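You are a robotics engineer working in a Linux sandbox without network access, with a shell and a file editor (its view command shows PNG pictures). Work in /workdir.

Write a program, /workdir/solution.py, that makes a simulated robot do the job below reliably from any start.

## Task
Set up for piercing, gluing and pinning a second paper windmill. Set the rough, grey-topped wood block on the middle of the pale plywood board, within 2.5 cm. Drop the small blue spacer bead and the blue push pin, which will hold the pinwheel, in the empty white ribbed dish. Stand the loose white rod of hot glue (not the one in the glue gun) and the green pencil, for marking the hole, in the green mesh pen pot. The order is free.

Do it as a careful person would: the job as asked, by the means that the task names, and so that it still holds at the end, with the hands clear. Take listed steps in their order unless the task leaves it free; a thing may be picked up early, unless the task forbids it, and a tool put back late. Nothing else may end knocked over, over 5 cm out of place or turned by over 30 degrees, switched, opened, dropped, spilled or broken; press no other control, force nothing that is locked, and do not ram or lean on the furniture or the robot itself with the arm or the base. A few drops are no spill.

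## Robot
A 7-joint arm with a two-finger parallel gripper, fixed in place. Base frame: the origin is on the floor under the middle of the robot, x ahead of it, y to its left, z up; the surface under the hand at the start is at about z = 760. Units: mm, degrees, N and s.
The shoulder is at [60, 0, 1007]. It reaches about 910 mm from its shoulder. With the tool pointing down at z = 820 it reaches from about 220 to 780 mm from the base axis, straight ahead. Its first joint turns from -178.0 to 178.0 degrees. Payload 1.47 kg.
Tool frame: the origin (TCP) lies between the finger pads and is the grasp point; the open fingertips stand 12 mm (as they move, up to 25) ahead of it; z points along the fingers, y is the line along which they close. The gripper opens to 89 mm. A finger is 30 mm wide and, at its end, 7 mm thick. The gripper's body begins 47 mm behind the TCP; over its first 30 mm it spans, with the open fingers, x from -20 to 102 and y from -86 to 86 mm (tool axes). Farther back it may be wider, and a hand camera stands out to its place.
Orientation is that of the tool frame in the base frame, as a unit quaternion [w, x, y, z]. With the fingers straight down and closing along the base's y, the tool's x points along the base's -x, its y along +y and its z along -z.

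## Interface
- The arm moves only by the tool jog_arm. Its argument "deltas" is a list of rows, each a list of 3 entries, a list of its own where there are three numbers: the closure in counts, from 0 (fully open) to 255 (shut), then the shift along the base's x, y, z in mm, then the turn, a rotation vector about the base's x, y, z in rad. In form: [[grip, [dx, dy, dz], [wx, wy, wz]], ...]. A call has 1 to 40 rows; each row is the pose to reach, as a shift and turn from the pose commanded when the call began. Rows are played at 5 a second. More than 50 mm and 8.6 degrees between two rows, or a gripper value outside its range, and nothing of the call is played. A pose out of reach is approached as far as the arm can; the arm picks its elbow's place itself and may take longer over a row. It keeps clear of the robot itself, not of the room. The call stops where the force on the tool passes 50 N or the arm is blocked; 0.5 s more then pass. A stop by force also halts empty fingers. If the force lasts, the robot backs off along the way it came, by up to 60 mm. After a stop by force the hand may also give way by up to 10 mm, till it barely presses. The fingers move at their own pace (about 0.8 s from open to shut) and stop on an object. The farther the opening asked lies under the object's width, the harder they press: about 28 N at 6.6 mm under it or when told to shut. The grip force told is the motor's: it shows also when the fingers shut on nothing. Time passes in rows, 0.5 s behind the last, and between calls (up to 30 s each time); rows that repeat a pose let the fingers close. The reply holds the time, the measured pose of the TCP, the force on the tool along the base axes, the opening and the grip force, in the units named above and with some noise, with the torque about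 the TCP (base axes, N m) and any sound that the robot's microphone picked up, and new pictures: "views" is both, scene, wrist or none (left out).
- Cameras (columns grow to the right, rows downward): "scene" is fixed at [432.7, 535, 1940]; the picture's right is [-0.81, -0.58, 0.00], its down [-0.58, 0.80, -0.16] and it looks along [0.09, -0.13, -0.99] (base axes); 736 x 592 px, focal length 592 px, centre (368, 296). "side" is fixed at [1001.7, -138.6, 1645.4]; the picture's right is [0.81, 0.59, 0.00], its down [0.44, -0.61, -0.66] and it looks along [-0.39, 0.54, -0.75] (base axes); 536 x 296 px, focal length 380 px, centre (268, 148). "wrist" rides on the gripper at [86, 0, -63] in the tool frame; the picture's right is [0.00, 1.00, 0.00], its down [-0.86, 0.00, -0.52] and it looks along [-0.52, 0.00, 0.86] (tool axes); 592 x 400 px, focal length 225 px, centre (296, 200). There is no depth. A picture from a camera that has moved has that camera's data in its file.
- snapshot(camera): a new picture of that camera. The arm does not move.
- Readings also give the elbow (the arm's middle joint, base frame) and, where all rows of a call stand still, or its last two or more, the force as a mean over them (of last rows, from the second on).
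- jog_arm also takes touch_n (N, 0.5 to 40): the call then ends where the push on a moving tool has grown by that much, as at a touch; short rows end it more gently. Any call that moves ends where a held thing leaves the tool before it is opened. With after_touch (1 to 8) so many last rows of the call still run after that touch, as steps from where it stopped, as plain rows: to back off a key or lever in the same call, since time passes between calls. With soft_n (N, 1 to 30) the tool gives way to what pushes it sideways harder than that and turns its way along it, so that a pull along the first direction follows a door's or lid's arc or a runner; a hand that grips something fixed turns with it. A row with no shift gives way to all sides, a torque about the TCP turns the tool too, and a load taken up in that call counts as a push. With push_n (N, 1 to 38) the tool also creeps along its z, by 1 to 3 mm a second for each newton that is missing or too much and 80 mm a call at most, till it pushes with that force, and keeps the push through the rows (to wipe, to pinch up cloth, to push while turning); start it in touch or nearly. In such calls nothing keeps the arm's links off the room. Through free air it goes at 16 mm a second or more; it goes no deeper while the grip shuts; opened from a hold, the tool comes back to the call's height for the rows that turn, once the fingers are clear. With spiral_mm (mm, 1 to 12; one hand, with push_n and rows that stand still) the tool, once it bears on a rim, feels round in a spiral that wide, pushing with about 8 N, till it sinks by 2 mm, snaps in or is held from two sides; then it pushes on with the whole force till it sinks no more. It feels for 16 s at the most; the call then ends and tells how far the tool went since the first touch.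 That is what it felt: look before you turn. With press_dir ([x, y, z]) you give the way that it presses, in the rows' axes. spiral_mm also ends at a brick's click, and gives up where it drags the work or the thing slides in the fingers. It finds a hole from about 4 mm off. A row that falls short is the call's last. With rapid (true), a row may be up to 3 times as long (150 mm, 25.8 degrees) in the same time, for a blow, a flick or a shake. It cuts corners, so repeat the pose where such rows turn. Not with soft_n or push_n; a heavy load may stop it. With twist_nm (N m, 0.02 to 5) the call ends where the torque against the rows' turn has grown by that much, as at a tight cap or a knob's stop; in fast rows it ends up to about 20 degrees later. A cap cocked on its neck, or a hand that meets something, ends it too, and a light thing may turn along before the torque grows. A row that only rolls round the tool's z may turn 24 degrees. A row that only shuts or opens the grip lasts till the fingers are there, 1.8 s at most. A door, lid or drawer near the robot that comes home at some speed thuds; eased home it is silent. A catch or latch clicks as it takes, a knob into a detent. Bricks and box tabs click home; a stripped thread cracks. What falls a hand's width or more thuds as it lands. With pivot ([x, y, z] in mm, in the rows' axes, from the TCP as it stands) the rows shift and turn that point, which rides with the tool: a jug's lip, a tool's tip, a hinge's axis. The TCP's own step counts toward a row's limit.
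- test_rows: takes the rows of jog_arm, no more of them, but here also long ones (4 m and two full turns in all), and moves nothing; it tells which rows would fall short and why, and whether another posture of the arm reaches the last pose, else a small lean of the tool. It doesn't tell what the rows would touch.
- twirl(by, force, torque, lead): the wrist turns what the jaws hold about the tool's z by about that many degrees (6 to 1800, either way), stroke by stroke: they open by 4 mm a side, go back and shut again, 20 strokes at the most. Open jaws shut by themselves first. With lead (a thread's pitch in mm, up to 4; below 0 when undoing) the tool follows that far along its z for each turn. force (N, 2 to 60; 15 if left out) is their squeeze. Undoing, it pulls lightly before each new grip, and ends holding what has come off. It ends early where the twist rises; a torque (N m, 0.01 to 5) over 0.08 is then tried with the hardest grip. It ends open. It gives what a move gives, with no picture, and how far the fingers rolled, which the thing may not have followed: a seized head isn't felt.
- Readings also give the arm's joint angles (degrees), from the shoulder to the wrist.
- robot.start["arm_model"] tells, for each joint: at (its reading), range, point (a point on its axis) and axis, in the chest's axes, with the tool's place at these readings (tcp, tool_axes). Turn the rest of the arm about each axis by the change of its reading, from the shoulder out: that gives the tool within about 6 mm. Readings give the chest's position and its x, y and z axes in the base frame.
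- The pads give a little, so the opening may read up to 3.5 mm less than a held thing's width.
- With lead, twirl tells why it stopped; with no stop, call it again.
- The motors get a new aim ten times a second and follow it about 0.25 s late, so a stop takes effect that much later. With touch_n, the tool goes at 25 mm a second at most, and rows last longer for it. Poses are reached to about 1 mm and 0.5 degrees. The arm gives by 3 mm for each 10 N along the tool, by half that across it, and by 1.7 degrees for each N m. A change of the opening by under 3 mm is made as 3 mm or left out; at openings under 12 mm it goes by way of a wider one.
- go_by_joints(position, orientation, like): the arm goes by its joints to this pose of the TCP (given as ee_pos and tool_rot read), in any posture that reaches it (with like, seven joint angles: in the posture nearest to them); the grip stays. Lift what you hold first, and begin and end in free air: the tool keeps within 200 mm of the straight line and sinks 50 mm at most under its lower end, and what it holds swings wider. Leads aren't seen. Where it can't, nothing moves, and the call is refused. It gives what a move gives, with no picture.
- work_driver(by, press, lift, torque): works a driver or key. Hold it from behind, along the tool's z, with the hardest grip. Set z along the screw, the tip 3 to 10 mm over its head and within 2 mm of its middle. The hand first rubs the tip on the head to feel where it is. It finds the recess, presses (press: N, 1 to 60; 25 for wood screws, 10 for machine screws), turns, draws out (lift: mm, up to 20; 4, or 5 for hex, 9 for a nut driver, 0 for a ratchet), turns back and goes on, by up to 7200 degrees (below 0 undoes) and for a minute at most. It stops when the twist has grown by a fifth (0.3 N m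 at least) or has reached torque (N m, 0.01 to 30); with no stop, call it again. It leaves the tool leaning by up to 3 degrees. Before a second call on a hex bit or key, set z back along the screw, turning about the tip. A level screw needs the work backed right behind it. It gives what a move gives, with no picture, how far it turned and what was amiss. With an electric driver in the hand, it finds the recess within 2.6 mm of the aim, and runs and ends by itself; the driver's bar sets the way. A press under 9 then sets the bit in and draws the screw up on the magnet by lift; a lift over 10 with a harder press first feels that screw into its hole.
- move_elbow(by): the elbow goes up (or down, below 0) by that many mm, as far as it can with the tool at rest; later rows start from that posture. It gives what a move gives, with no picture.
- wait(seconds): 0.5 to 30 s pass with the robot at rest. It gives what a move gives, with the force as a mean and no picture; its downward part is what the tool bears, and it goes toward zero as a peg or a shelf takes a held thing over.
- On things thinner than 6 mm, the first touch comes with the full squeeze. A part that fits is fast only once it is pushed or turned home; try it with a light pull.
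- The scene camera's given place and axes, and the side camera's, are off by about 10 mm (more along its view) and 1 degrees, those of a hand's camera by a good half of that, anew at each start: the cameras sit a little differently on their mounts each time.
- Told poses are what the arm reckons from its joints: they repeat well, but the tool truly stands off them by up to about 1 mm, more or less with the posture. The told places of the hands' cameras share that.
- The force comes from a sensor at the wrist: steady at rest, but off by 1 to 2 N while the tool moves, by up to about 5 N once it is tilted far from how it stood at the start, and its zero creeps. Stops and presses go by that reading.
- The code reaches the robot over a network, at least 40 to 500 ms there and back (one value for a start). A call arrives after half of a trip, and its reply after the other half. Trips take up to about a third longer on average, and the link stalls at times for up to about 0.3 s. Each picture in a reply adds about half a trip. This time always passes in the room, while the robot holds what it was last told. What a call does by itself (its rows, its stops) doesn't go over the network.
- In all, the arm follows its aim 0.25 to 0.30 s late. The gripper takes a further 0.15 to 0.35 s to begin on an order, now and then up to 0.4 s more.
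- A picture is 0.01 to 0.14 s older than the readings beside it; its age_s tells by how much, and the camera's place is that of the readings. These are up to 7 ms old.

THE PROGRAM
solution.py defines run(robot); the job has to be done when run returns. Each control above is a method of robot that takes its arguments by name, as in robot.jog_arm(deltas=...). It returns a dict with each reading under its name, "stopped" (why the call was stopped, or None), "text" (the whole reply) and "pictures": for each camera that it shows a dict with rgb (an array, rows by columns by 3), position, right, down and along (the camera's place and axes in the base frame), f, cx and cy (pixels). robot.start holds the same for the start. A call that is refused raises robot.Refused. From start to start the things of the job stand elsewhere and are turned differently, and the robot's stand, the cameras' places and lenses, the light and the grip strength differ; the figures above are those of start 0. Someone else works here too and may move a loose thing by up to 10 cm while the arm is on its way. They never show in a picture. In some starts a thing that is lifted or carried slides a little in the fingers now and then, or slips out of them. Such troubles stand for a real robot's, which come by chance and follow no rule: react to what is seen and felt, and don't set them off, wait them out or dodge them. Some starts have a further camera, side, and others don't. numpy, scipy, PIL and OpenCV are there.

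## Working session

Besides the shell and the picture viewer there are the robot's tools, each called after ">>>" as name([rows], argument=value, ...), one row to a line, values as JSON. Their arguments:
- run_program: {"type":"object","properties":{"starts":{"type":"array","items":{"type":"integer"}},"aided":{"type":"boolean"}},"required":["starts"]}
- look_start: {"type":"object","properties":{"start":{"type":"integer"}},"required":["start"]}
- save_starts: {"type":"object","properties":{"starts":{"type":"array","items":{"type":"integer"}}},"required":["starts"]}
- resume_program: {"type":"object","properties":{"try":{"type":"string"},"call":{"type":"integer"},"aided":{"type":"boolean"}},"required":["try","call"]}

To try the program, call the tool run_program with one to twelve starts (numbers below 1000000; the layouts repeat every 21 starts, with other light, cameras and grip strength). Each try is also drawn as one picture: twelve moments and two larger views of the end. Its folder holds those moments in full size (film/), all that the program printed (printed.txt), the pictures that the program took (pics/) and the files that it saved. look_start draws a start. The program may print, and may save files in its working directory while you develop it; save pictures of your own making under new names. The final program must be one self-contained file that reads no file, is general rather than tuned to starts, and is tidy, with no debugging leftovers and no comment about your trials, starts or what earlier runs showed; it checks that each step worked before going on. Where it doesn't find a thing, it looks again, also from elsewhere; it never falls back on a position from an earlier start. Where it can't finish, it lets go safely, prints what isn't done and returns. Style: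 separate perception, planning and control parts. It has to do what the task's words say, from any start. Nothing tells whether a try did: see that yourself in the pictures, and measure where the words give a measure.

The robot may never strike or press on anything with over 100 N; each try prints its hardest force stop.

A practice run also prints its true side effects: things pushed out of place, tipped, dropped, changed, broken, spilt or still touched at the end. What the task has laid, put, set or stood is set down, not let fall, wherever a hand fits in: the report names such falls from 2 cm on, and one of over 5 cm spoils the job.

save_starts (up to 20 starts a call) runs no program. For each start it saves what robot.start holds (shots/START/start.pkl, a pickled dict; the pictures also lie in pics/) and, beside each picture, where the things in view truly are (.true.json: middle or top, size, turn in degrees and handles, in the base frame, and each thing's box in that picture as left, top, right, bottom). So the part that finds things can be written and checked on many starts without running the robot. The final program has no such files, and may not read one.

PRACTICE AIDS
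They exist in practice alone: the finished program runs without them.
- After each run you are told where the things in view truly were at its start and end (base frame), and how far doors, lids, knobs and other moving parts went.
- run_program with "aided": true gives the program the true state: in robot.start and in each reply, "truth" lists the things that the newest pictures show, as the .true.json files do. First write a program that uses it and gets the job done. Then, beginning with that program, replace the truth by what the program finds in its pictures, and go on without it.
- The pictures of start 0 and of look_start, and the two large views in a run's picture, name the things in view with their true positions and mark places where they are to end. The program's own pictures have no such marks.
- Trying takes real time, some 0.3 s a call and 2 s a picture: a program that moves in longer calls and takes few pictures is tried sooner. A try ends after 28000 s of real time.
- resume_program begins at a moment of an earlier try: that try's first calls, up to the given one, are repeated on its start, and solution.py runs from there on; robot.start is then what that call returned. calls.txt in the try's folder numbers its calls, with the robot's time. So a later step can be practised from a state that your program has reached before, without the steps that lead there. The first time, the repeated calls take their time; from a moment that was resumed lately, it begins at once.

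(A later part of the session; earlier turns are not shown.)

View /workdir/view/a.png

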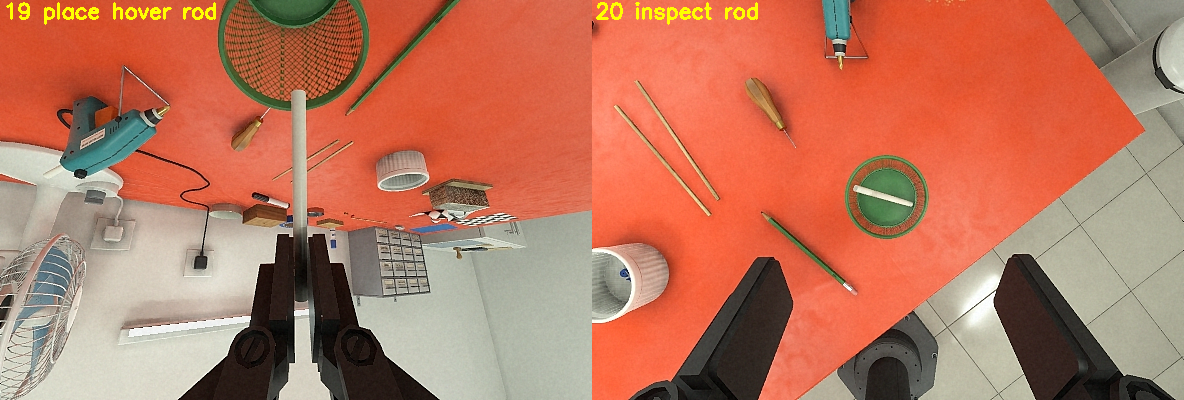

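```bash
cd /workdir && wc -l src/*.py && cat dev/build.sh && cat src/a_head.py && cat src/b_see.py
```

```text
  153 src/a_head.py
  590 src/b_see.py
  487 src/c_plan.py
  110 src/d_control.py
  249 src/e_job.py
 1589 total
#!/bin/sh
cd /workdir; python3 - "$1" <<'PY'
import sys
parts=[open('src/'+f).read().strip('\n') for f in ('a_head.py','b_see.py','c_plan.py','d_control.py','e_job.py')]
s='\n\n\n'.join(parts)+'\n'
if sys.argv[1]=='debug': s+=open('dev/debug_tail.py').read()
if sys.argv[1]=='faults': s+=open('dev/debug_tail.py').read().replace("_FAULTS = ''",'_FAULTS = '+repr(open('dev/faults.py').read()))
open('solution.py','w').write(s); compile(s,'s','exec')
PY
"""Set a craft table up for a second paper windmill.

The wood block goes on the plywood board, the bead and the push pin into the dish, and the
glue rod and the pencil into the pen pot. Lengths are in mm, in the robot's base frame.

Perception  calibrates the hand camera on the fingers and fits the things' outlines.
Planning    chooses grasps, releases and paths that the arm reaches and that stay clear.
Control     moves the hand and reports what it feels.
Job         looks, does one step, checks it, and goes on until nothing is left to do.
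"""
from dataclasses import dataclass, field, replace
from functools import lru_cache, partial
from itertools import product

import cv2
import numpy as np
from scipy import ndimage
from scipy.optimize import least_squares
from scipy.spatial.transform import Rotation

# ======================================================================================
# What is known beforehand, and geometry that all parts share
# ======================================================================================

TABLE_Z = 760.0
UP = np.array([0.0, 0.0, 1.0])

SIZE = {  # length, width and height of each thing as it rests on the table
    "block": (136.0, 48.0, 45.0),
    "board": (130.0, 90.0, 9.0),
    "dish": (89.0, 89.0, 46.0),
    "pot": (80.0, 80.0, 98.0),
    "rod": (100.0, 7.0, 7.0),
    "pencil": (172.0, 7.5, 7.5),
    "bead": (12.0, 12.0, 6.0),
    "pin": (15.0, 9.0, 9.0),
}
HOLLOW = {"dish": (37.0, 8.0), "pot": (37.0, 4.0)}  # inner radius, height of the floor
GOAL = {"bead": "dish", "pin": "dish", "block": "board", "rod": "pot", "pencil": "pot"}
GRIP = {  # the least and the most opening at which the fingers hold each thing properly
    "bead": (3.0, 17.0),
    "pin": (3.0, 17.0),
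    "block": (41.0, 54.0),
    "rod": (3.0, 9.5),
    "pencil": (3.0, 9.5),
}
STICKS = ("rod", "pencil")
TRINKETS = ("bead", "pin")
TALL = ("pot", "dish", "block")

FULL_GAP = 88.8
PAD_HALF_WIDTH = 15.0
CAMERA_PITCH = np.radians(31.0)  # at this tilt of the tool its camera looks straight down


class Trouble(Exception):
    """A step went wrong; the job lets go, looks again and retries."""


@dataclass
class Thing:
    name: str
    xy: np.ndarray
    yaw: float = 0.0
    base: float = TABLE_Z  # height of its underside
    score: float = 1.0  # how well it matched the picture
    seen: float = 1.0  # the share of its outline that showed
    slender: float = 1.0  # length over width, of a blue spot
    area: float = 0.0  # of a blue spot
    tint: float = np.nan  # how brown the block's upper face looks
    roll: int = 0  # of a block that is not grey side up: +1 or -1, the sense in which to roll it about its length

    @property
    def top(self):
        return self.base + SIZE[self.name][2]

    @property
    def middle(self):
        return np.append(self.xy, (self.base + self.top) / 2)

    def to_base(self, points):
        """Points given along, across and above the thing's foot, in the base frame."""
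        return np.asarray(points) @ turn_about_z(self.yaw).T + np.append(self.xy, self.base)


@dataclass
class Pose:
    p: np.ndarray
    R: np.ndarray
    q: np.ndarray = None  # joint angles that reach it

    def shifted(self, by):
        return Pose(self.p + by, self.R, self.q)

    def to_base(self, points):
        return np.asarray(points) @ self.R.T + self.p

    def to_tool(self, points):
        return (np.asarray(points) - self.p) @ self.R


def heading(angle):
    return np.array([np.cos(angle), np.sin(angle), 0.0])


def wrap(angle, period=2 * np.pi):
    return (angle + period / 2) % period - period / 2


def turn_about_z(angle):
    c, s = np.cos(angle), np.sin(angle)
    return np.array([[c, -s, 0.0], [s, c, 0.0], [0.0, 0.0, 1.0]])


def turn_between(start, end):
    return Rotation.from_matrix(end @ start.T).as_rotvec()


def tool_axes(azimuth, tilt=0.0):
    """Fingers down, the camera on the azimuth's side; a tilt points the fingers that way."""
    x = heading(azimuth) * np.cos(tilt) + UP * np.sin(tilt)
    z = heading(azimuth) * np.sin(tilt) - UP * np.cos(tilt)
    return np.column_stack([x, np.cross(z, x), z])


def tip_reach(gap):
    """How far the fingertips stand ahead of the TCP at this opening."""
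    return np.sqrt(55.0 ** 2 - (gap / 2 - 9.0) ** 2) - 29.9


def grid(*axes):
    return np.stack(np.meshgrid(*axes, indexing="ij"), -1).reshape(-1, len(axes))


def box_points(x, y, z, step):
    """Points on the faces of a box that is given by its three ranges."""
    axes = [np.linspace(a, b, int(np.ceil(abs(b - a) / step)) + 1) for a, b in (x, y, z)]
    points = grid(*axes)
    return points[np.any([np.isin(points[:, k], r) for k, r in enumerate((x, y, z))], axis=0)]


def finger_boxes(gap):
    """The moving parts of the gripper as boxes in the tool frame."""
    g, t = gap / 2, tip_reach(gap)
    half = [((-15.5, 15.5), (g, g + 8), (t - 40, t)),
            ((-9, 9), (g + 8, g + 16), (t - 40, t - 14)),
            ((-16, 16), (g, g + 21), (t - 56, t - 37)),
            ((-17, 17), (10, g + 21), (-55, t - 50)),
            ((-10, 10), (g + 16, g + 35), (t - 70, t - 48)),
            ((-10, 10), (30, max(g + 42, 62)), (-95, t - 62))]
    return half + [(x, (-y[1], -y[0]), z) for x, y, z in half]


# ======================================================================================
# Perception
# ======================================================================================

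CAMERA_PLACE = np.array([86.0, 0.0, -63.0])  # the hand camera in the tool frame, roughly
COLOUR = {  # the map in which each thing stands out; a thing may hide those listed after it
    "pot": "green", "dish": "not cloth", "block": "grey", "board": "tan", "rod": "white", "pencil": "green"}
SURE = {  # the least score at which an outline is taken for the thing
    "pot": 0.3, "dish": 0.45, "block": 0.4, "board": 0.5, "rod": 0.6, "pencil": 0.35}
DISH_TAPER = 3.0  # its foot is that much narrower than its rim
PAINTED = {"pencil": 136.0, "rod": 100.0}  # the length over which a stick has its colour


def ramp(value, nought, one):
    return np.clip((value - nought) / (one - nought), 0, 1)


def colour_maps(rgb):
    """How much each pixel has the things' colours, or any but that of the red cloth."""
    r, g, b = cv2.GaussianBlur(rgb.astype(np.float32), (0, 0), 0.6).transpose(2, 0, 1)
    warm, yellow = (r - g) / (r + g + 20), (g - b) / (g + b + 20)
    warm *= 1 + 0.6 * ramp(r, 240, 254)  # clipping washes the red out
    light = np.median(r[warm > 0.3]) if (warm > 0.3).any() else 220.0
    neutral, lit = ramp(yellow, 0.14, 0.06), ramp(g, 0.15 * light, 0.3 * light)
    return {"bright": np.maximum(r, g),
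            "not cloth": ramp(warm, 0.33, 0.12),
            "grey": ramp(warm, 0.2, 0.06) * neutral * lit,
            "wood": ramp(warm, 0.25, 0.12) * ramp(warm, -0.08, -0.03) * lit * ramp(r, 0.85 * light, 0.68 * light),
            "tan": ramp(warm, 0.28, 0.1) * ramp(yellow, 0.04, 0.09) * ramp(warm, -0.1, -0.03),
            "white": ramp(warm, 0.3, 0.06) * neutral * ramp(b, 0.3 * light, 0.55 * light),
            "green": ramp(warm, 0.24, -0.02) * ramp(yellow, 0.04, 0.13) * ramp(r, 0.85 * light, 0.62 * light),
            "blue": -yellow,
            "brown": warm + yellow,
            "shade": g}


def colour_of(thing):
    """A block that has tipped over shows no grey, but is darker than cloth and board."""
    return "wood" if thing.roll else COLOUR[thing.name]


def at_pixels(layer, pixels):
    return ndimage.map_coordinates(layer, [pixels[..., 1], pixels[..., 0]], order=1, cval=np.nan)


class View:
    """A picture, with the camera's place and what can't be seen in it."""

    def __init__(self, picture, tool=None, gap=None):
        self.maps = colour_maps(picture["rgb"])
        self.shape = picture["rgb"].shape[:2]
        self.f, self.centre = picture["f"], np.array([picture["cx"], picture["cy"]]) - 0.5
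        axes = np.column_stack([picture[k] for k in ("right", "down", "along")])
        self.told = Pose(np.array(picture["position"], float), Rotation.from_matrix(axes).as_matrix())
        self.camera, self.tool, self.gap = self.told, tool, gap
        self.hidden = np.zeros(self.shape, bool)

    def remount(self, error):
        """Corrects the camera's told place by a shift and a turn in its own axes."""
        self.camera = Pose(self.told.to_base(error[:3]), self.told.R @ Rotation.from_rotvec(error[3:]).as_matrix())

    def project(self, points):
        seen = self.camera.to_tool(points)
        return self.centre + self.f * seen[..., :2] / np.maximum(seen[..., 2:], 1.0)

    def on_plane(self, pixels, z):
        """Where the pixels' rays meet a level; far off for those that point away from it."""
        flat = (np.asarray(pixels) - self.centre) / self.f
        rays = np.concatenate([flat, np.ones_like(flat[..., :1])], -1) @ self.camera.R.T
        return self.camera.p + rays * (z - self.camera.p[2]) / np.minimum(rays[..., 2:], -1e-3)

    def silhouette(self, points, margin=3):
        """The pixels that the convex hull of some points covers."""
        mask = np.zeros(self.shape, np.uint8)
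        points = points[self.camera.to_tool(points)[:, 2] > 10.0]
        if len(points):
            hull = cv2.convexHull(np.round(self.project(points)).astype(np.int32))
            cv2.fillConvexPoly(mask, hull, 1)
            cv2.polylines(mask, [hull], True, 1, 2 * margin + 1)
        return mask > 0

    def hide_hand(self, load=()):
        for box in finger_boxes(self.gap) + [((-20, 20), (-52, 52), (-77, -47))]:
            self.hidden |= self.silhouette(self.tool.to_base(grid(*box)), 2)
        if len(load):
            self.hidden |= self.silhouette(self.tool.to_base(load), 13)

    def layer(self, colour, behind=(), grow=0.0):
        """A colour map, NaN where the hand or one of the given things is in the way."""
        hidden = self.hidden.copy()
        for thing in behind:
            hidden |= self.silhouette(hull_points(thing, grow))
        return np.where(hidden, np.nan, self.maps[colour]).astype(np.float32)

    def sample(self, layer, points):
        return at_pixels(layer, self.project(points))

    def from_above(self, layer, xs, ys, z):
        """The layer as a map of that level, indexed by x and then y."""
        return self.sample(layer, grid(xs, ys, [z])).reshape(len(xs), len(ys))


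def finger_outline(view):
    """Points on the fingers' outline, and its outward normals in the picture."""
    shut = view.gap < 10.0
    g, t = (-1.1 if shut else view.gap / 2), tip_reach(view.gap)
    edges = [((15, g + 3, t - 1.4), (15, g + 6, t - 1.4), (0, 0, 1)),  # from, to, outward
             ((15, g + 7.1, t - 3), (15, g + 7.1, t - 13), (0, 1, 0)),
             ((7, g + 14.2, t - 12), (7, g + 14.2, t - 30), (0, 1, 0))]
    if shut:
        edges += [((7, g + 9, t - 10.3), (7, g + 13, t - 10.3), (0, 0, 1))]
    else:
        edges += [((11, g, t - 0.9), (-11, g, t - 0.9), (0, 0, 1)),
                  ((-14.7, g, t - 4), (-14.7, g, t - 30), (0, -1, 0))]
    start, end, out = np.repeat(np.concatenate([edges, np.multiply(edges, (1, -1, 1))]), 6, 0).transpose(1, 0, 2)
    points = start + (end - start) * np.resize(np.linspace(0, 1, 6), len(start))[:, None]
    at, onward, outward = (view.project(view.tool.to_base(points + step)) for step in (0, (end - start) / 20, out))
    normals = (onward - at)[:, ::-1] * (1, -1) / np.linalg.norm(onward - at, axis=1, keepdims=True)
    return view.tool.to_base(points), normals * np.sign((normals * (outward - at)).sum(1, keepdims=True))


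def nearest_edges(view, points, normals, reach):
    """Where the picture gets brighter along each normal, and how clearly."""
    offsets = np.arange(-reach - 1, reach + 1.1, 0.25)
    at = view.project(points)
    profile = at_pixels(view.maps["bright"], at[:, None] + normals[:, None] * offsets[:, None])
    rise = np.nan_to_num(profile[:, 8:] - profile[:, :-8])
    weight = np.maximum(rise - 0.6 * rise.max(1, keepdims=True), 0) + 1e-9
    return at + normals * (weight @ offsets[4:-4] / weight.sum(1))[:, None], ramp(rise.max(1), 12, 45)


def mount_error(views):
    """How the hand camera sits off its told place, judged by where the fingers show."""
    outlines = [finger_outline(view) for view in views]
    shifts = grid(np.arange(-18, 19, 1.5), np.arange(-18, 19, 1.5), np.arange(-30, 31, 3.0))
    match = np.zeros(len(shifts))
    for view, (points, normals) in zip(views, outlines):
        at = view.project(points - (shifts @ view.told.R.T)[:, None])
        outside, inside = (at_pixels(view.maps["bright"], at + step * normals) for step in (2.5, -2.5))
        match += np.nan_to_num(ramp(outside - inside, 0, 60)).sum(1)
    error = np.append(shifts[np.argmax(match)], np.zeros(3))

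    def misses(error, edges):
        rows = [error / (6, 6, 8, 0.0015, 0.0015, 0.003)]
        for view, (points, normals), (found, weight) in zip(views, outlines, edges):
            view.remount(error)
            rows.append(((view.project(points) - found) * normals).sum(1) * weight / 0.6)
        return np.concatenate(rows)

    for reach in (4, 3, 2):
        for view in views:
            view.remount(error)
        edges = [nearest_edges(view, *outline, reach) for view, outline in zip(views, outlines)]
        error = least_squares(misses, error, loss="soft_l1", x_scale=[1, 1, 1, 0.01, 0.01, 0.01], args=[edges]).x
    return error


def mean_seen(values):
    seen = ~np.isnan(values)
    return np.where(seen, values, 0).sum(-1) / np.maximum(seen.sum(-1), 1)


def hull_points(thing, grow=0.0):
    length, width, height = np.add(SIZE[thing.name], (2 * grow, 2 * grow, 0))
    if thing.name in HOLLOW:
        ring = np.array([heading(a) for a in np.linspace(0, 2 * np.pi, 24)]) * width / 2
        return thing.to_base(np.vstack([ring, ring + UP * height]))
    return thing.to_base(grid((-length / 2, length / 2), (-width / 2, width / 2), (0, height)))


def outline(name):
    """A thing's edges in its own frame: points, outward normals, how deep its colour goes
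    behind them, and the height of the edge that shows where that side faces the camera."""
    length, width, height = SIZE[name]
    if name in HOLLOW:
        ring = np.array([heading(a) for a in np.arange(40) * np.pi / 20])
        edges = {"dish": [(44.5, 1, 10.0, 44.0, 0.0)],  # radius, outward or inward, depth, the two heights
                 "pot": [(40.5, 1, 2.0, 95.0, 95.0), (36.5, -1, 2.0, 95.0, 95.0), (40.0, 1, 10.0, 4.0, 4.0)]}
< truncated lines 348-480 >
....det(steps[1:] - steps[0]))
        spread, axes = np.linalg.eigh(np.cov(xy.T, aweights=weight) + 0.5 * np.eye(2))
        if 20 < area < 450:
            spots.append(Thing("bead", middle, np.arctan2(axes[1, 1], axes[0, 1]), z, float(weight.max()),
                               slender=np.sqrt(spread[1] / spread[0]), area=area))
    return spots


def lies_free(view, spot):
    """Whether a spot is ringed by cloth or board, unlike a blue part of something larger."""
    ring = spot.to_base([heading(a) * 15.0 for a in np.arange(16) * np.pi / 8])
    return mean_seen(view.sample(view.layer("not cloth") * (1 - view.maps["tan"]), ring)) < 0.6


def leaning_sticks(pot, name):
    """Feet and directions of the ways a stick can lean from the pot's floor to its wall."""
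    inner, floor = HOLLOW["pot"]
    length, width, _ = SIZE[name]
    free, depth = inner - width / 2, SIZE["pot"][2] - floor
    spots = np.arange(-33.0, 34, 3)
    x, y, way = grid(spots, spots, np.radians(np.arange(0, 360, 4))).T
    run = np.column_stack([free * np.cos(way) - x, free * np.sin(way) - y])
    span = np.linalg.norm(run, axis=1)
    stable = ((np.hypot(x, y) < free + 1) & (span > (12 if name == "rod" else 20))
              & (np.abs(x * np.sin(way) - y * np.cos(way)) < 22))
    axis = np.column_stack([run, np.minimum(np.sqrt(length ** 2 - span ** 2), depth)])[stable]
    foot = np.column_stack([x, y, np.full(len(x), floor + 2.0)])[stable] + np.append(pot.xy, pot.base)
    return foot, axis / np.linalg.norm(axis, axis=1, keepdims=True)


def stick_in_pot(view, pot, name):
    """The foot and head of a stick that leans in the pot, seen from above; or None."""
    foot, axis = leaning_sticks(pot, name)
    length = SIZE[name][0]
    if name == "rod":
        stations = np.linspace(5.0, length - 3, 12)
    else:  # the green pencil only stands out above the green pot
        stations = np.linspace((pot.top - foot[:, 2]) / axis[:, 2] + 14, (length + PAINTED[name]) / 2, 12).T
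    spine = foot[:, None] + stations[..., None] * axis[:, None]
    aside = np.cross(axis[:, None], spine - view.camera.p)
    aside *= 7.0 / np.linalg.norm(aside, axis=-1, keepdims=True)
    layer = view.layer(COLOUR[name])
    on, left, right = (view.sample(layer, spine + step) for step in (0, aside, -aside))
    contrast = np.nan_to_num(on - (left + right) / 2 - 0.25 * np.abs(left - right)).mean(1)
    shown = np.linalg.norm(view.project(spine[:, -1]) - view.project(spine[:, 0]), axis=1)
    least = 0.4 if name == "rod" else 0.28  # a steep pencil mirrors the cloth
    k = np.argmax((contrast - 0.75 * least) * (shown + 5.0))
    return (foot[k], foot[k] + length * axis[k]) if contrast[k] > least and shown[k] > 8.0 else None


class Table:
    """The cloth's extent, and the clutter that is not part of the job, as maps from above."""

    CELL = 3.0
    AXIS = np.arange(-1100, 1100, CELL)
    LOW, HIGH = 8.0, 55.0  # the heights taken for thin and for bulky clutter

    def __init__(self, views):
        cloth = ndimage.binary_opening(self.mosaic(views, "not cloth") < 0.4, iterations=2)
        labels, count = ndimage.label(cloth)
        self.top = np.zeros(cloth.shape, np.uint8)
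        if count:
            cells = np.argwhere(labels == np.argmax(np.bincount(labels[cloth])))
            cv2.fillConvexPoly(self.top, cv2.convexHull(cells[:, ::-1].astype(np.int32)), 1)
        self.inside = self.spread(self.top == 0) - self.spread(self.top == 1)
        self.clutter = []

    def mosaic(self, views, colour, behind=(), grow=0.0):
        """Each cell as the nearest camera that sees it has it."""
        plan = np.full((len(self.AXIS),) * 2, np.nan)
        nearest = np.full(plan.shape, np.inf)
        for view in views:
            seen = view.from_above(view.layer(colour, behind, grow), self.AXIS, self.AXIS, TABLE_Z)
            away = np.hypot(self.AXIS[:, None] - view.camera.p[0], self.AXIS - view.camera.p[1])
            better = ~np.isnan(seen) & (away < nearest)
            plan[better], nearest[better] = seen[better], away[better]
        return plan

    def spread(self, cells):
        """Each cell's distance from the given ones."""
        return cv2.distanceTransform((~cells).astype(np.uint8), cv2.DIST_L2, 5) * self.CELL

    def at(self, plan, points):
        return ndimage.map_coordinates(plan, (points[:, :2].T - self.AXIS[0]) / self.CELL, order=1, mode="nearest")

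    def margin(self, points):
        """How far the points are inside the table's edge."""
        return self.at(self.inside, points)

    def mark_clutter(self, views, known):
        """Takes whatever covers the cloth, but for the known things, as clutter."""
        cells = (self.mosaic(views, "not cloth", known, 6.0) > 0.42) & (self.inside > 20.0)
        labels, _ = ndimage.label(cells, np.ones((3, 3)))
        cells &= np.bincount(labels.ravel())[labels] > 8
        bulky = np.isin(labels, labels[self.spread(~cells) > 10.0])
        self.clutter = [(self.spread(part), height) for part, height in ((cells, self.LOW), (bulky, self.HIGH))]

    def distance(self, points):
        """From the clutter; never nil, as its shape is only guessed."""
        apart = [np.hypot(self.at(plan, points), np.maximum(points[:, 2] - TABLE_Z - height, 0))
                 for plan, height in self.clutter]
        return np.maximum(np.min(apart + [np.full(len(points), 1e3)], axis=0), 1.5)


class World:
    """Where everything is, as far as the pictures so far tell."""

    REACH = 890.0  # from the shoulder; what lies farther off is not part of the job

    def __init__(self, shoulder, table):
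        self.shoulder, self.table = shoulder, table
        self.things = {}  # those that rest on the table or on the board
        self.standing = {}  # foot and head of the sticks in the pot
        self.in_dish = []  # the blue spots there
        self.dropped_in = set()  # the trinkets that were let go there
        self.done = set()
        self.grey = np.nan  # the tint of the block's top before it was first lifted
        self.roll_axis = heading(0.0)  # about which the block was last rolled

    def find(self, name):
        if name not in self.things:
            raise Trouble(f"the {name} was not found")
        return self.things[name]

    def in_reach(self, points):
        return (np.hypot(*(points[:, :2] - self.shoulder[:2]).T) < self.REACH) & (self.table.margin(points) > -15.0)

    def sector(self):
        """The first and last bearing, from the shoulder, at which the table is in reach."""
        cells = grid(Table.AXIS[::5], Table.AXIS[::5])
        ways = (cells[self.in_reach(cells)] - self.shoulder[:2]) @ (1, 1j)
        if not len(ways):
            return -1.5, 1.5
        middle = ways.mean()
        return np.angle(middle) + np.percentile(np.angle(ways / middle), (1, 99))

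    def hiding(self, name):
        """The known things that may stand in the way of a view of this one."""
        before = TALL if name in TRINKETS else list(COLOUR)[:list(COLOUR).index(name)]
        return [thing for other, thing in self.things.items() if other in before and other not in STICKS]

    def level(self, xy):
        """The height of what a thing at this place rests on."""
        board = self.things.get("board")
        on_board = board and np.all(np.abs((xy - board.xy) @ turn_about_z(board.yaw)[:2, :2])
                                    < np.divide(SIZE["board"][:2], 2))
        return board.top if on_board else TABLE_Z

    def survey(self, views):
        """Finds all the things anew."""
        self.table = Table(views)
        last, self.things = self.things, {}
        for name in (name for name in COLOUR if name not in self.standing):
            if name == "block":
                found = self.locate_block(views, last.get(name))
            else:
                found = locate(views, name, COLOUR[name], self.in_reach, self.hiding(name), last.get(name))
            if found:
                self.things[name] = found[0]
        block, board = self.things.get("block"), last.get("board")
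        if block and board and np.linalg.norm(block.xy - board.xy) < 40.0:
            self.things.setdefault("board", board)  # little of it shows under the block
        if "pot" in last and "pot" in self.things:
            shift = self.things["pot"].middle - last["pot"].middle
            self.standing = {name: (foot + shift, head + shift) for name, (foot, head) in self.standing.items()}
        for name in ("block", *STICKS):
            thing = self.things.get(name)
            if thing and self.level(thing.xy) > TABLE_Z:
                layers = [view.layer(colour_of(thing), self.hiding(name)) for view in views]
                self.things[name] = agree(views, layers, replace(thing, base=self.level(thing.xy)))
        self.find_trinkets(views)
        self.table.mark_clutter(views, self.things.values())

    def judge_face(self, views, block):
        """A mottled top speaks against a block. One that is a shade browner than at first has
        tipped over, and is to be rolled on the same way until its grey side is up."""
        tint, mottle = top_face(views, block)
        sense = 1 if self.roll_axis @ heading(block.yaw) > 0 else -1
        return replace(block, score=block.score - 0.35 * ramp(mottle, 0.35, 0.55), tint=tint,
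                       roll=sense if 0.04 < tint - self.grey < 0.15 else 0)

    def locate_block(self, views, last):
        """The likely blocks, best first. Unless a grey top shows clearly, a tipped one is looked for."""
        def candidates(colour):
            outlines = locate(views, "block", colour, self.in_reach, self.hiding("block"), last)
            return convincing(self.judge_face(views, block) for block in outlines
                              if self.table.margin(block.xy[None])[0] > 10.0)

        greys = candidates("grey")
        if np.isnan(self.grey) or (greys and greys[0].score > 0.65 and not greys[0].roll):
            return greys
        return [block for block in candidates("wood") + greys if block.roll] + greys

    def find_trinkets(self, views):
        """Takes the free blue spots for the trinkets, the more slender one for the pin."""
        behind = [self.things[name] for name in HOLLOW if name in self.things]
        sightings = [(np.linalg.norm(view.camera.p - spot.middle), spot) for view in views
                     for spot in blue_spots(view, TABLE_Z, behind) if lies_free(view, spot)]
        spots = []
        for _, spot in sorted(sightings, key=lambda pair: pair[0]):
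            if self.in_reach(spot.xy[None])[0] and all(np.linalg.norm(spot.xy - s.xy) > 14.0 for s in spots):
                spots.append(replace(spot, base=self.level(spot.xy)))
        names = [name for name in TRINKETS if name not in self.done]
        spots = sorted(spots[:len(names)], key=lambda spot: spot.slender)
        if len(spots) == 1 and spots[0].slender > 1.5:
            names.reverse()
        self.things.update({name: replace(spot, name=name) for name, spot in zip(names, spots)})
        self.dropped_in -= set(self.things)

    def in_view(self, view, name):
        """Whether enough of a thing's known place shows in a picture to judge it by."""
        rim = self.find(name).to_base(OUTLINE[name][0])
        shown = np.isfinite(view.sample(view.layer("bright", self.hiding(name), 2.0), rim)).mean()
        return shown > (0.2 if name == "pot" else 0.35)

    def refit(self, view, name, least_seen):
        """The thing as a close view shows it about its known place, or None."""
        thing = self.find(name)
        if name in TRINKETS:
            near = [s for s in blue_spots(view, thing.base) if np.linalg.norm(s.xy - thing.xy) < 20.0]
            return min((replace(s, name=name) for s in near), key=lambda s: np.linalg.norm(s.xy - thing.xy),
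                       default=None)
        layer = view.layer(colour_of(thing), self.hiding(name))
        fit = fit_outline(view, layer, fit_outline(view, layer, thing), least_seen)
        return fit if fit.score > 0.75 * SURE[name] else None

    def refresh(self, view, name):
        """Refines a thing's place, and those of tall things in view; trouble if it is gone."""
        for other in TALL:
            if other != name and other in self.things:
                self.things[other] = self.refit(view, other, 0.7) or self.things[other]
        found = self.refit(view, name, 0.1 if name == "pot" else 0.3)
        if not found:
            raise Trouble(f"the {name} is not where it was")
        self.things[name] = found
        return found

    def take(self, name):
        """Notes that a thing is in the hand."""
        thing = self.things.pop(name)
        if np.isnan(self.grey):
            self.grey = thing.tint

    def expect(self, name, points, along):
        """Notes where a thing was let go, until it is seen there."""
        if name in STICKS:
            self.standing[name] = (points[0], points[-1])
        elif name in TRINKETS:
            self.dropped_in.add(name)
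        else:
            yaw = np.arctan2(along[1], along[0])
            self.things[name] = Thing(name, points[:, :2].mean(0), yaw, self.find("board").top)

    def inspect(self, view, goal):
        """Judges from a view from above which things are in or on a goal."""
        self.done -= {name for name in GOAL if GOAL[name] == goal}
        contents = {"board": self.on_board, "dish": self.dish_contents, "pot": self.pot_contents}[goal]
        self.done |= set(contents(view))

    def on_board(self, view):
        """The block counts if it is grey side up and well within the 25 mm asked of the board's middle."""
        block = self.judge_face([view], self.refresh(view, "block"))
        return ["block"] if np.linalg.norm(block.xy - self.refresh(view, "board").xy) < 12.0 and not block.roll else []

    def pot_contents(self, view):
        pot = self.refresh(view, "pot")
        seen = {name: stick_in_pot(view, pot, name) for name in STICKS if name not in self.things}
        self.standing = {name: ends for name, ends in seen.items() if ends}
        return self.standing

    def dish_contents(self, view):
        """One trinket may cover the other; it counts if it was let go there and lies nowhere near."""
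        dish, (inner, floor) = self.refresh(view, "dish"), HOLLOW["dish"]
        spots = blue_spots(view, dish.base + floor, [self.things[n] for n in TRINKETS if n in self.things])
        self.in_dish = [spot for spot in spots if np.linalg.norm(spot.xy - dish.xy) < inner]
        count = sum(1 + (spot.area > 190.0) for spot in self.in_dish)
        if count and not any(lies_free(view, s) for s in spots if np.linalg.norm(s.xy - dish.xy) > inner):
            count = max(count, len(self.dropped_in))
        away = [name for name in TRINKETS if name not in self.things]
        return sorted(away, key=lambda name: name not in self.dropped_in)[:count]
```

```bash
cd /workdir && sed -n 185,335p src/b_see.py
```

```text
    sides = [grid(along, [s * width / 2], [z]) for s in (1, -1)]
    ends = [grid([s * length / 2], across * (0.3 if name in STICKS else 1), [z]) for s in (1, -1)]
    normals = np.repeat([[0, 1, 0], [0, -1, 0], [1, 0, 0], [-1, 0, 0]], (16, 16, 7, 7), axis=0)
    depth = np.where(normals[:, 0] == 0, min(width / 2, 10.0), 10.0)
    return np.vstack(sides + ends), normals, depth, np.full(len(depth), 2.0 if name == "board" else z)


OUTLINE = {name: outline(name) for name in SIZE}


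def edge_contrast(view, layer, thing, guesses, reach):
    """For each guess (x, y, yaw) and outline point: the colour inside less that outside."""
    points, normals, depth, facing_z = OUTLINE[thing.name]
    turn = np.exp(1j * guesses[:, 2:])
    at = (points[:, 0] + 1j * points[:, 1]) * turn + guesses[:, :1] + 1j * guesses[:, 1:2]
    out = (normals[:, 0] + 1j * normals[:, 1]) * turn
    facing = ((complex(*view.camera.p[:2]) - at) * out.conj()).real > 0
    z = thing.base + np.where(facing, facing_z, points[:, 2])
    if thing.name == "dish":
        at = at - out * facing * DISH_TAPER
    inside, outside = (view.sample(layer, np.stack([w.real, w.imag, z], -1))
                       for w in (at - out * np.minimum(reach, depth), at + out * reach))
    return inside - outside


def fit_outline(view, layer, thing, least_seen=0.4):
    """Settles a thing's outline on the picture; the score is NaN where too little of it shows."""
    best = np.append(thing.xy, thing.yaw)
    pixel = np.linalg.norm(view.camera.p - thing.middle) / view.f
    lever = SIZE[thing.name][0] / 2
    for step, count in ((3.0, 4), (1.2, 2), (0.5, 2), (0.2, 2)):
        offsets = np.arange(-count, count + 1) * step
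        moves = grid(offsets, offsets, [0.0] if thing.name in HOLLOW else offsets)
        guesses = best + moves / (1, 1, lever)
        contrast = sum(edge_contrast(view, layer, thing, guesses, max(step, pixel) * k) for k in (0.8, 1.8)) / 2
        best = guesses[np.argmax(mean_seen(contrast) - 1e-4 * np.linalg.norm(moves, axis=1))]
    contrast = edge_contrast(view, layer, thing, best[None], 1.5 + 1.5 * pixel)[0]
    seen = np.mean(~np.isnan(contrast))
    score = float(mean_seen(contrast))
    if thing.name in STICKS:
        ends = 0.2 + mean_seen(contrast[32:]) if np.isfinite(contrast[32:]).any() else 1.0
        score = min(score, *mean_seen(contrast[:32].reshape(2, 16)), ends)
    return replace(thing, xy=best[:2], yaw=best[2], score=score if seen >= least_seen else np.nan, seen=seen)


def proposals(view, layer, name, allowed, count=4):
    """The places where a thing's flat shape matches the picture best."""
    length, width, height = SIZE[name]
    length, cell = PAINTED.get(name, length), 2.5 if name in STICKS else 4.0
    xs, ys = (np.arange(-600, 600, cell) + c for c in view.camera.p[:2])
    plan = view.from_above(layer, xs, ys, TABLE_Z + (4.0 if name == "pot" or name in STICKS else height))
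    in_picture = ndimage.binary_fill_holes(~np.isnan(plan))
    open_to = allowed(grid(xs, ys)).reshape(plan.shape) & in_picture
    if not open_to.any():
        return []
    pad = int((np.hypot(length, width) / 2 + 10) / cell)
    rows, columns = (slice(max(k.min() - pad, 0), k.max() + pad) for k in np.nonzero(open_to))
    xs, ys, plan, open_to = xs[rows], ys[columns], np.nan_to_num(plan[rows, columns]), open_to[rows, columns]
    span = np.arange(-pad, pad + 1) * cell
    yaws = [0.0] if name in HOLLOW else np.radians(np.arange(0, 180, 4 if name in STICKS else 10))
    replies = []
    for yaw in yaws:
        u, v = np.abs(grid(span, span) @ turn_about_z(yaw)[:2, :2]).T
        edge = np.hypot(u, v) - width / 2 if name in HOLLOW else np.maximum(u - length / 2, v - width / 2)
        body, rim = edge < 0, (edge > 1) & (edge < 9)
        kernel = (body / body.sum() - rim / rim.sum()).reshape(len(span), -1)
        replies.append(cv2.filter2D(plan, -1, kernel.astype(np.float32), borderType=cv2.BORDER_CONSTANT))
    reply = np.where(open_to, np.max(replies, 0), 0)
    peaks = np.argwhere((reply == ndimage.maximum_filter(reply, int(50 / cell))) & (reply > 0.12))
    return [Thing(name, np.array([xs[i], ys[j]]), yaws[np.argmax([r[i, j] for r in replies])])
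            for i, j in sorted(peaks, key=lambda ij: -reply[tuple(ij)])[:count]]


def locate(views, name, colour, allowed, behind, last=None):
    """The outlines that match well over all the views, best first; its last place is tried too."""
    layers = [view.layer(colour, behind) for view in views]
    fits = [fit_outline(view, layer, guess) for view, layer in zip(views, layers)
            for guess in proposals(view, layer, name, allowed) + ([replace(last, base=TABLE_Z)] if last else [])]
    rivals = []
    for fit in sorted((f for f in fits if f.score > 0.2), key=lambda f: -f.score * f.seen):
        if len(rivals) < 4 and all(np.linalg.norm(fit.xy - other.xy) > 20.0 for other in rivals):
            rivals.append(fit)
    return convincing(agree(views, layers, rival) for rival in rivals)


def convincing(things):
    """Those that match well enough, best first."""
    return sorted((thing for thing in things if thing.score > SURE[thing.name]), key=lambda thing: -thing.score)


def agree(views, layers, thing):
    """The thing as the nearest good view has it, scored by all the views that show it."""
    fits = [(fit_outline(view, layer, thing), view) for view, layer in zip(views, layers)]
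    fits = [(fit, np.linalg.norm(view.camera.p - fit.middle)) for fit, view in fits if np.isfinite(fit.score)]
    if not fits:
        return replace(thing, score=0.0)
    weights = np.array([fit.seen ** 2 for fit, _ in fits])
    best, _ = max(fits, key=lambda pair: pair[0].score * pair[0].seen ** 2 / pair[1])
    return replace(best, score=weights @ [fit.score for fit, _ in fits] / max(weights.sum(), 0.55))


def top_face(views, block):
    """How brown and how mottled the block's upper face is, in the view that has it largest; NaN if none shows it."""
    face = block.to_base(grid(np.linspace(-56, 56, 21), np.linspace(-15, 15, 7), [SIZE["block"][2]]))
    for view in sorted(views, key=lambda view: np.linalg.norm(view.camera.p - block.middle)):
        tints, shades = (view.sample(view.layer(colour), face) for colour in ("brown", "shade"))
        if np.isfinite(tints).mean() > 0.4:
            dark, middle, light = np.nanpercentile(shades, (10, 50, 90))
            return np.nanmedian(tints), (light - dark) / (middle + 1.0)
    return np.nan, np.nan


def blue_spots(view, z, behind=()):
    """Small blue blobs, as things lying at that level with their area in mm^2."""
    blue = view.layer("blue", behind)
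    labels, _ = ndimage.label(np.nan_to_num(blue) > 0.06)
    cut = set(labels[ndimage.binary_dilation(np.isnan(blue), iterations=1, border_value=1)])
    spots = []
    for label, (rows, columns) in ndimage.value_indices(labels, ignore_value=0).items():
        weight = blue[rows, columns]
        if label in cut or len(rows) < 3 or weight.max() < 0.13:
            continue
        pixels = np.column_stack([columns, rows])
        xy = view.on_plane(pixels, z + 4.0)[:, :2]
        middle = np.average(xy, axis=0, weights=weight)
        steps = view.on_plane(pixels.mean(0) + [[0, 0], [1, 0], [0, 1]], z + 4.0)[:, :2]
        area = len(rows) * abs(np.linalg.det(steps[1:] - steps[0]))
        spread, axes = np.linalg.eigh(np.cov(xy.T, aweights=weight) + 0.5 * np.eye(2))
        if 20 < area < 450:
            spots.append(Thing("bead", middle, np.arctan2(axes[1, 1], axes[0, 1]), z, float(weight.max()),
                               slender=np.sqrt(spread[1] / spread[0]), area=area))
    return spots


def lies_free(view, spot):
    """Whether a spot is ringed by cloth or board, unlike a blue part of something larger."""
    ring = spot.to_base([heading(a) * 15.0 for a in np.arange(16) * np.pi / 8])
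    return mean_seen(view.sample(view.layer("not cloth") * (1 - view.maps["tan"]), ring)) < 0.6


def leaning_sticks(pot, name):
    """Feet and directions of the ways a stick can lean from the pot's floor to its wall."""
    inner, floor = HOLLOW["pot"]
    length, width, _ = SIZE[name]
    free, depth = inner - width / 2, SIZE["pot"][2] - floor
    spots = np.arange(-33.0, 34, 3)
    x, y, way = grid(spots, spots, np.radians(np.arange(0, 360, 4))).T
    run = np.column_stack([free * np.cos(way) - x, free * np.sin(way) - y])
    span = np.linalg.norm(run, axis=1)
    stable = ((np.hypot(x, y) < free + 1) & (span > (12 if name == "rod" else 20))
              & (np.abs(x * np.sin(way) - y * np.cos(way)) < 22))
```

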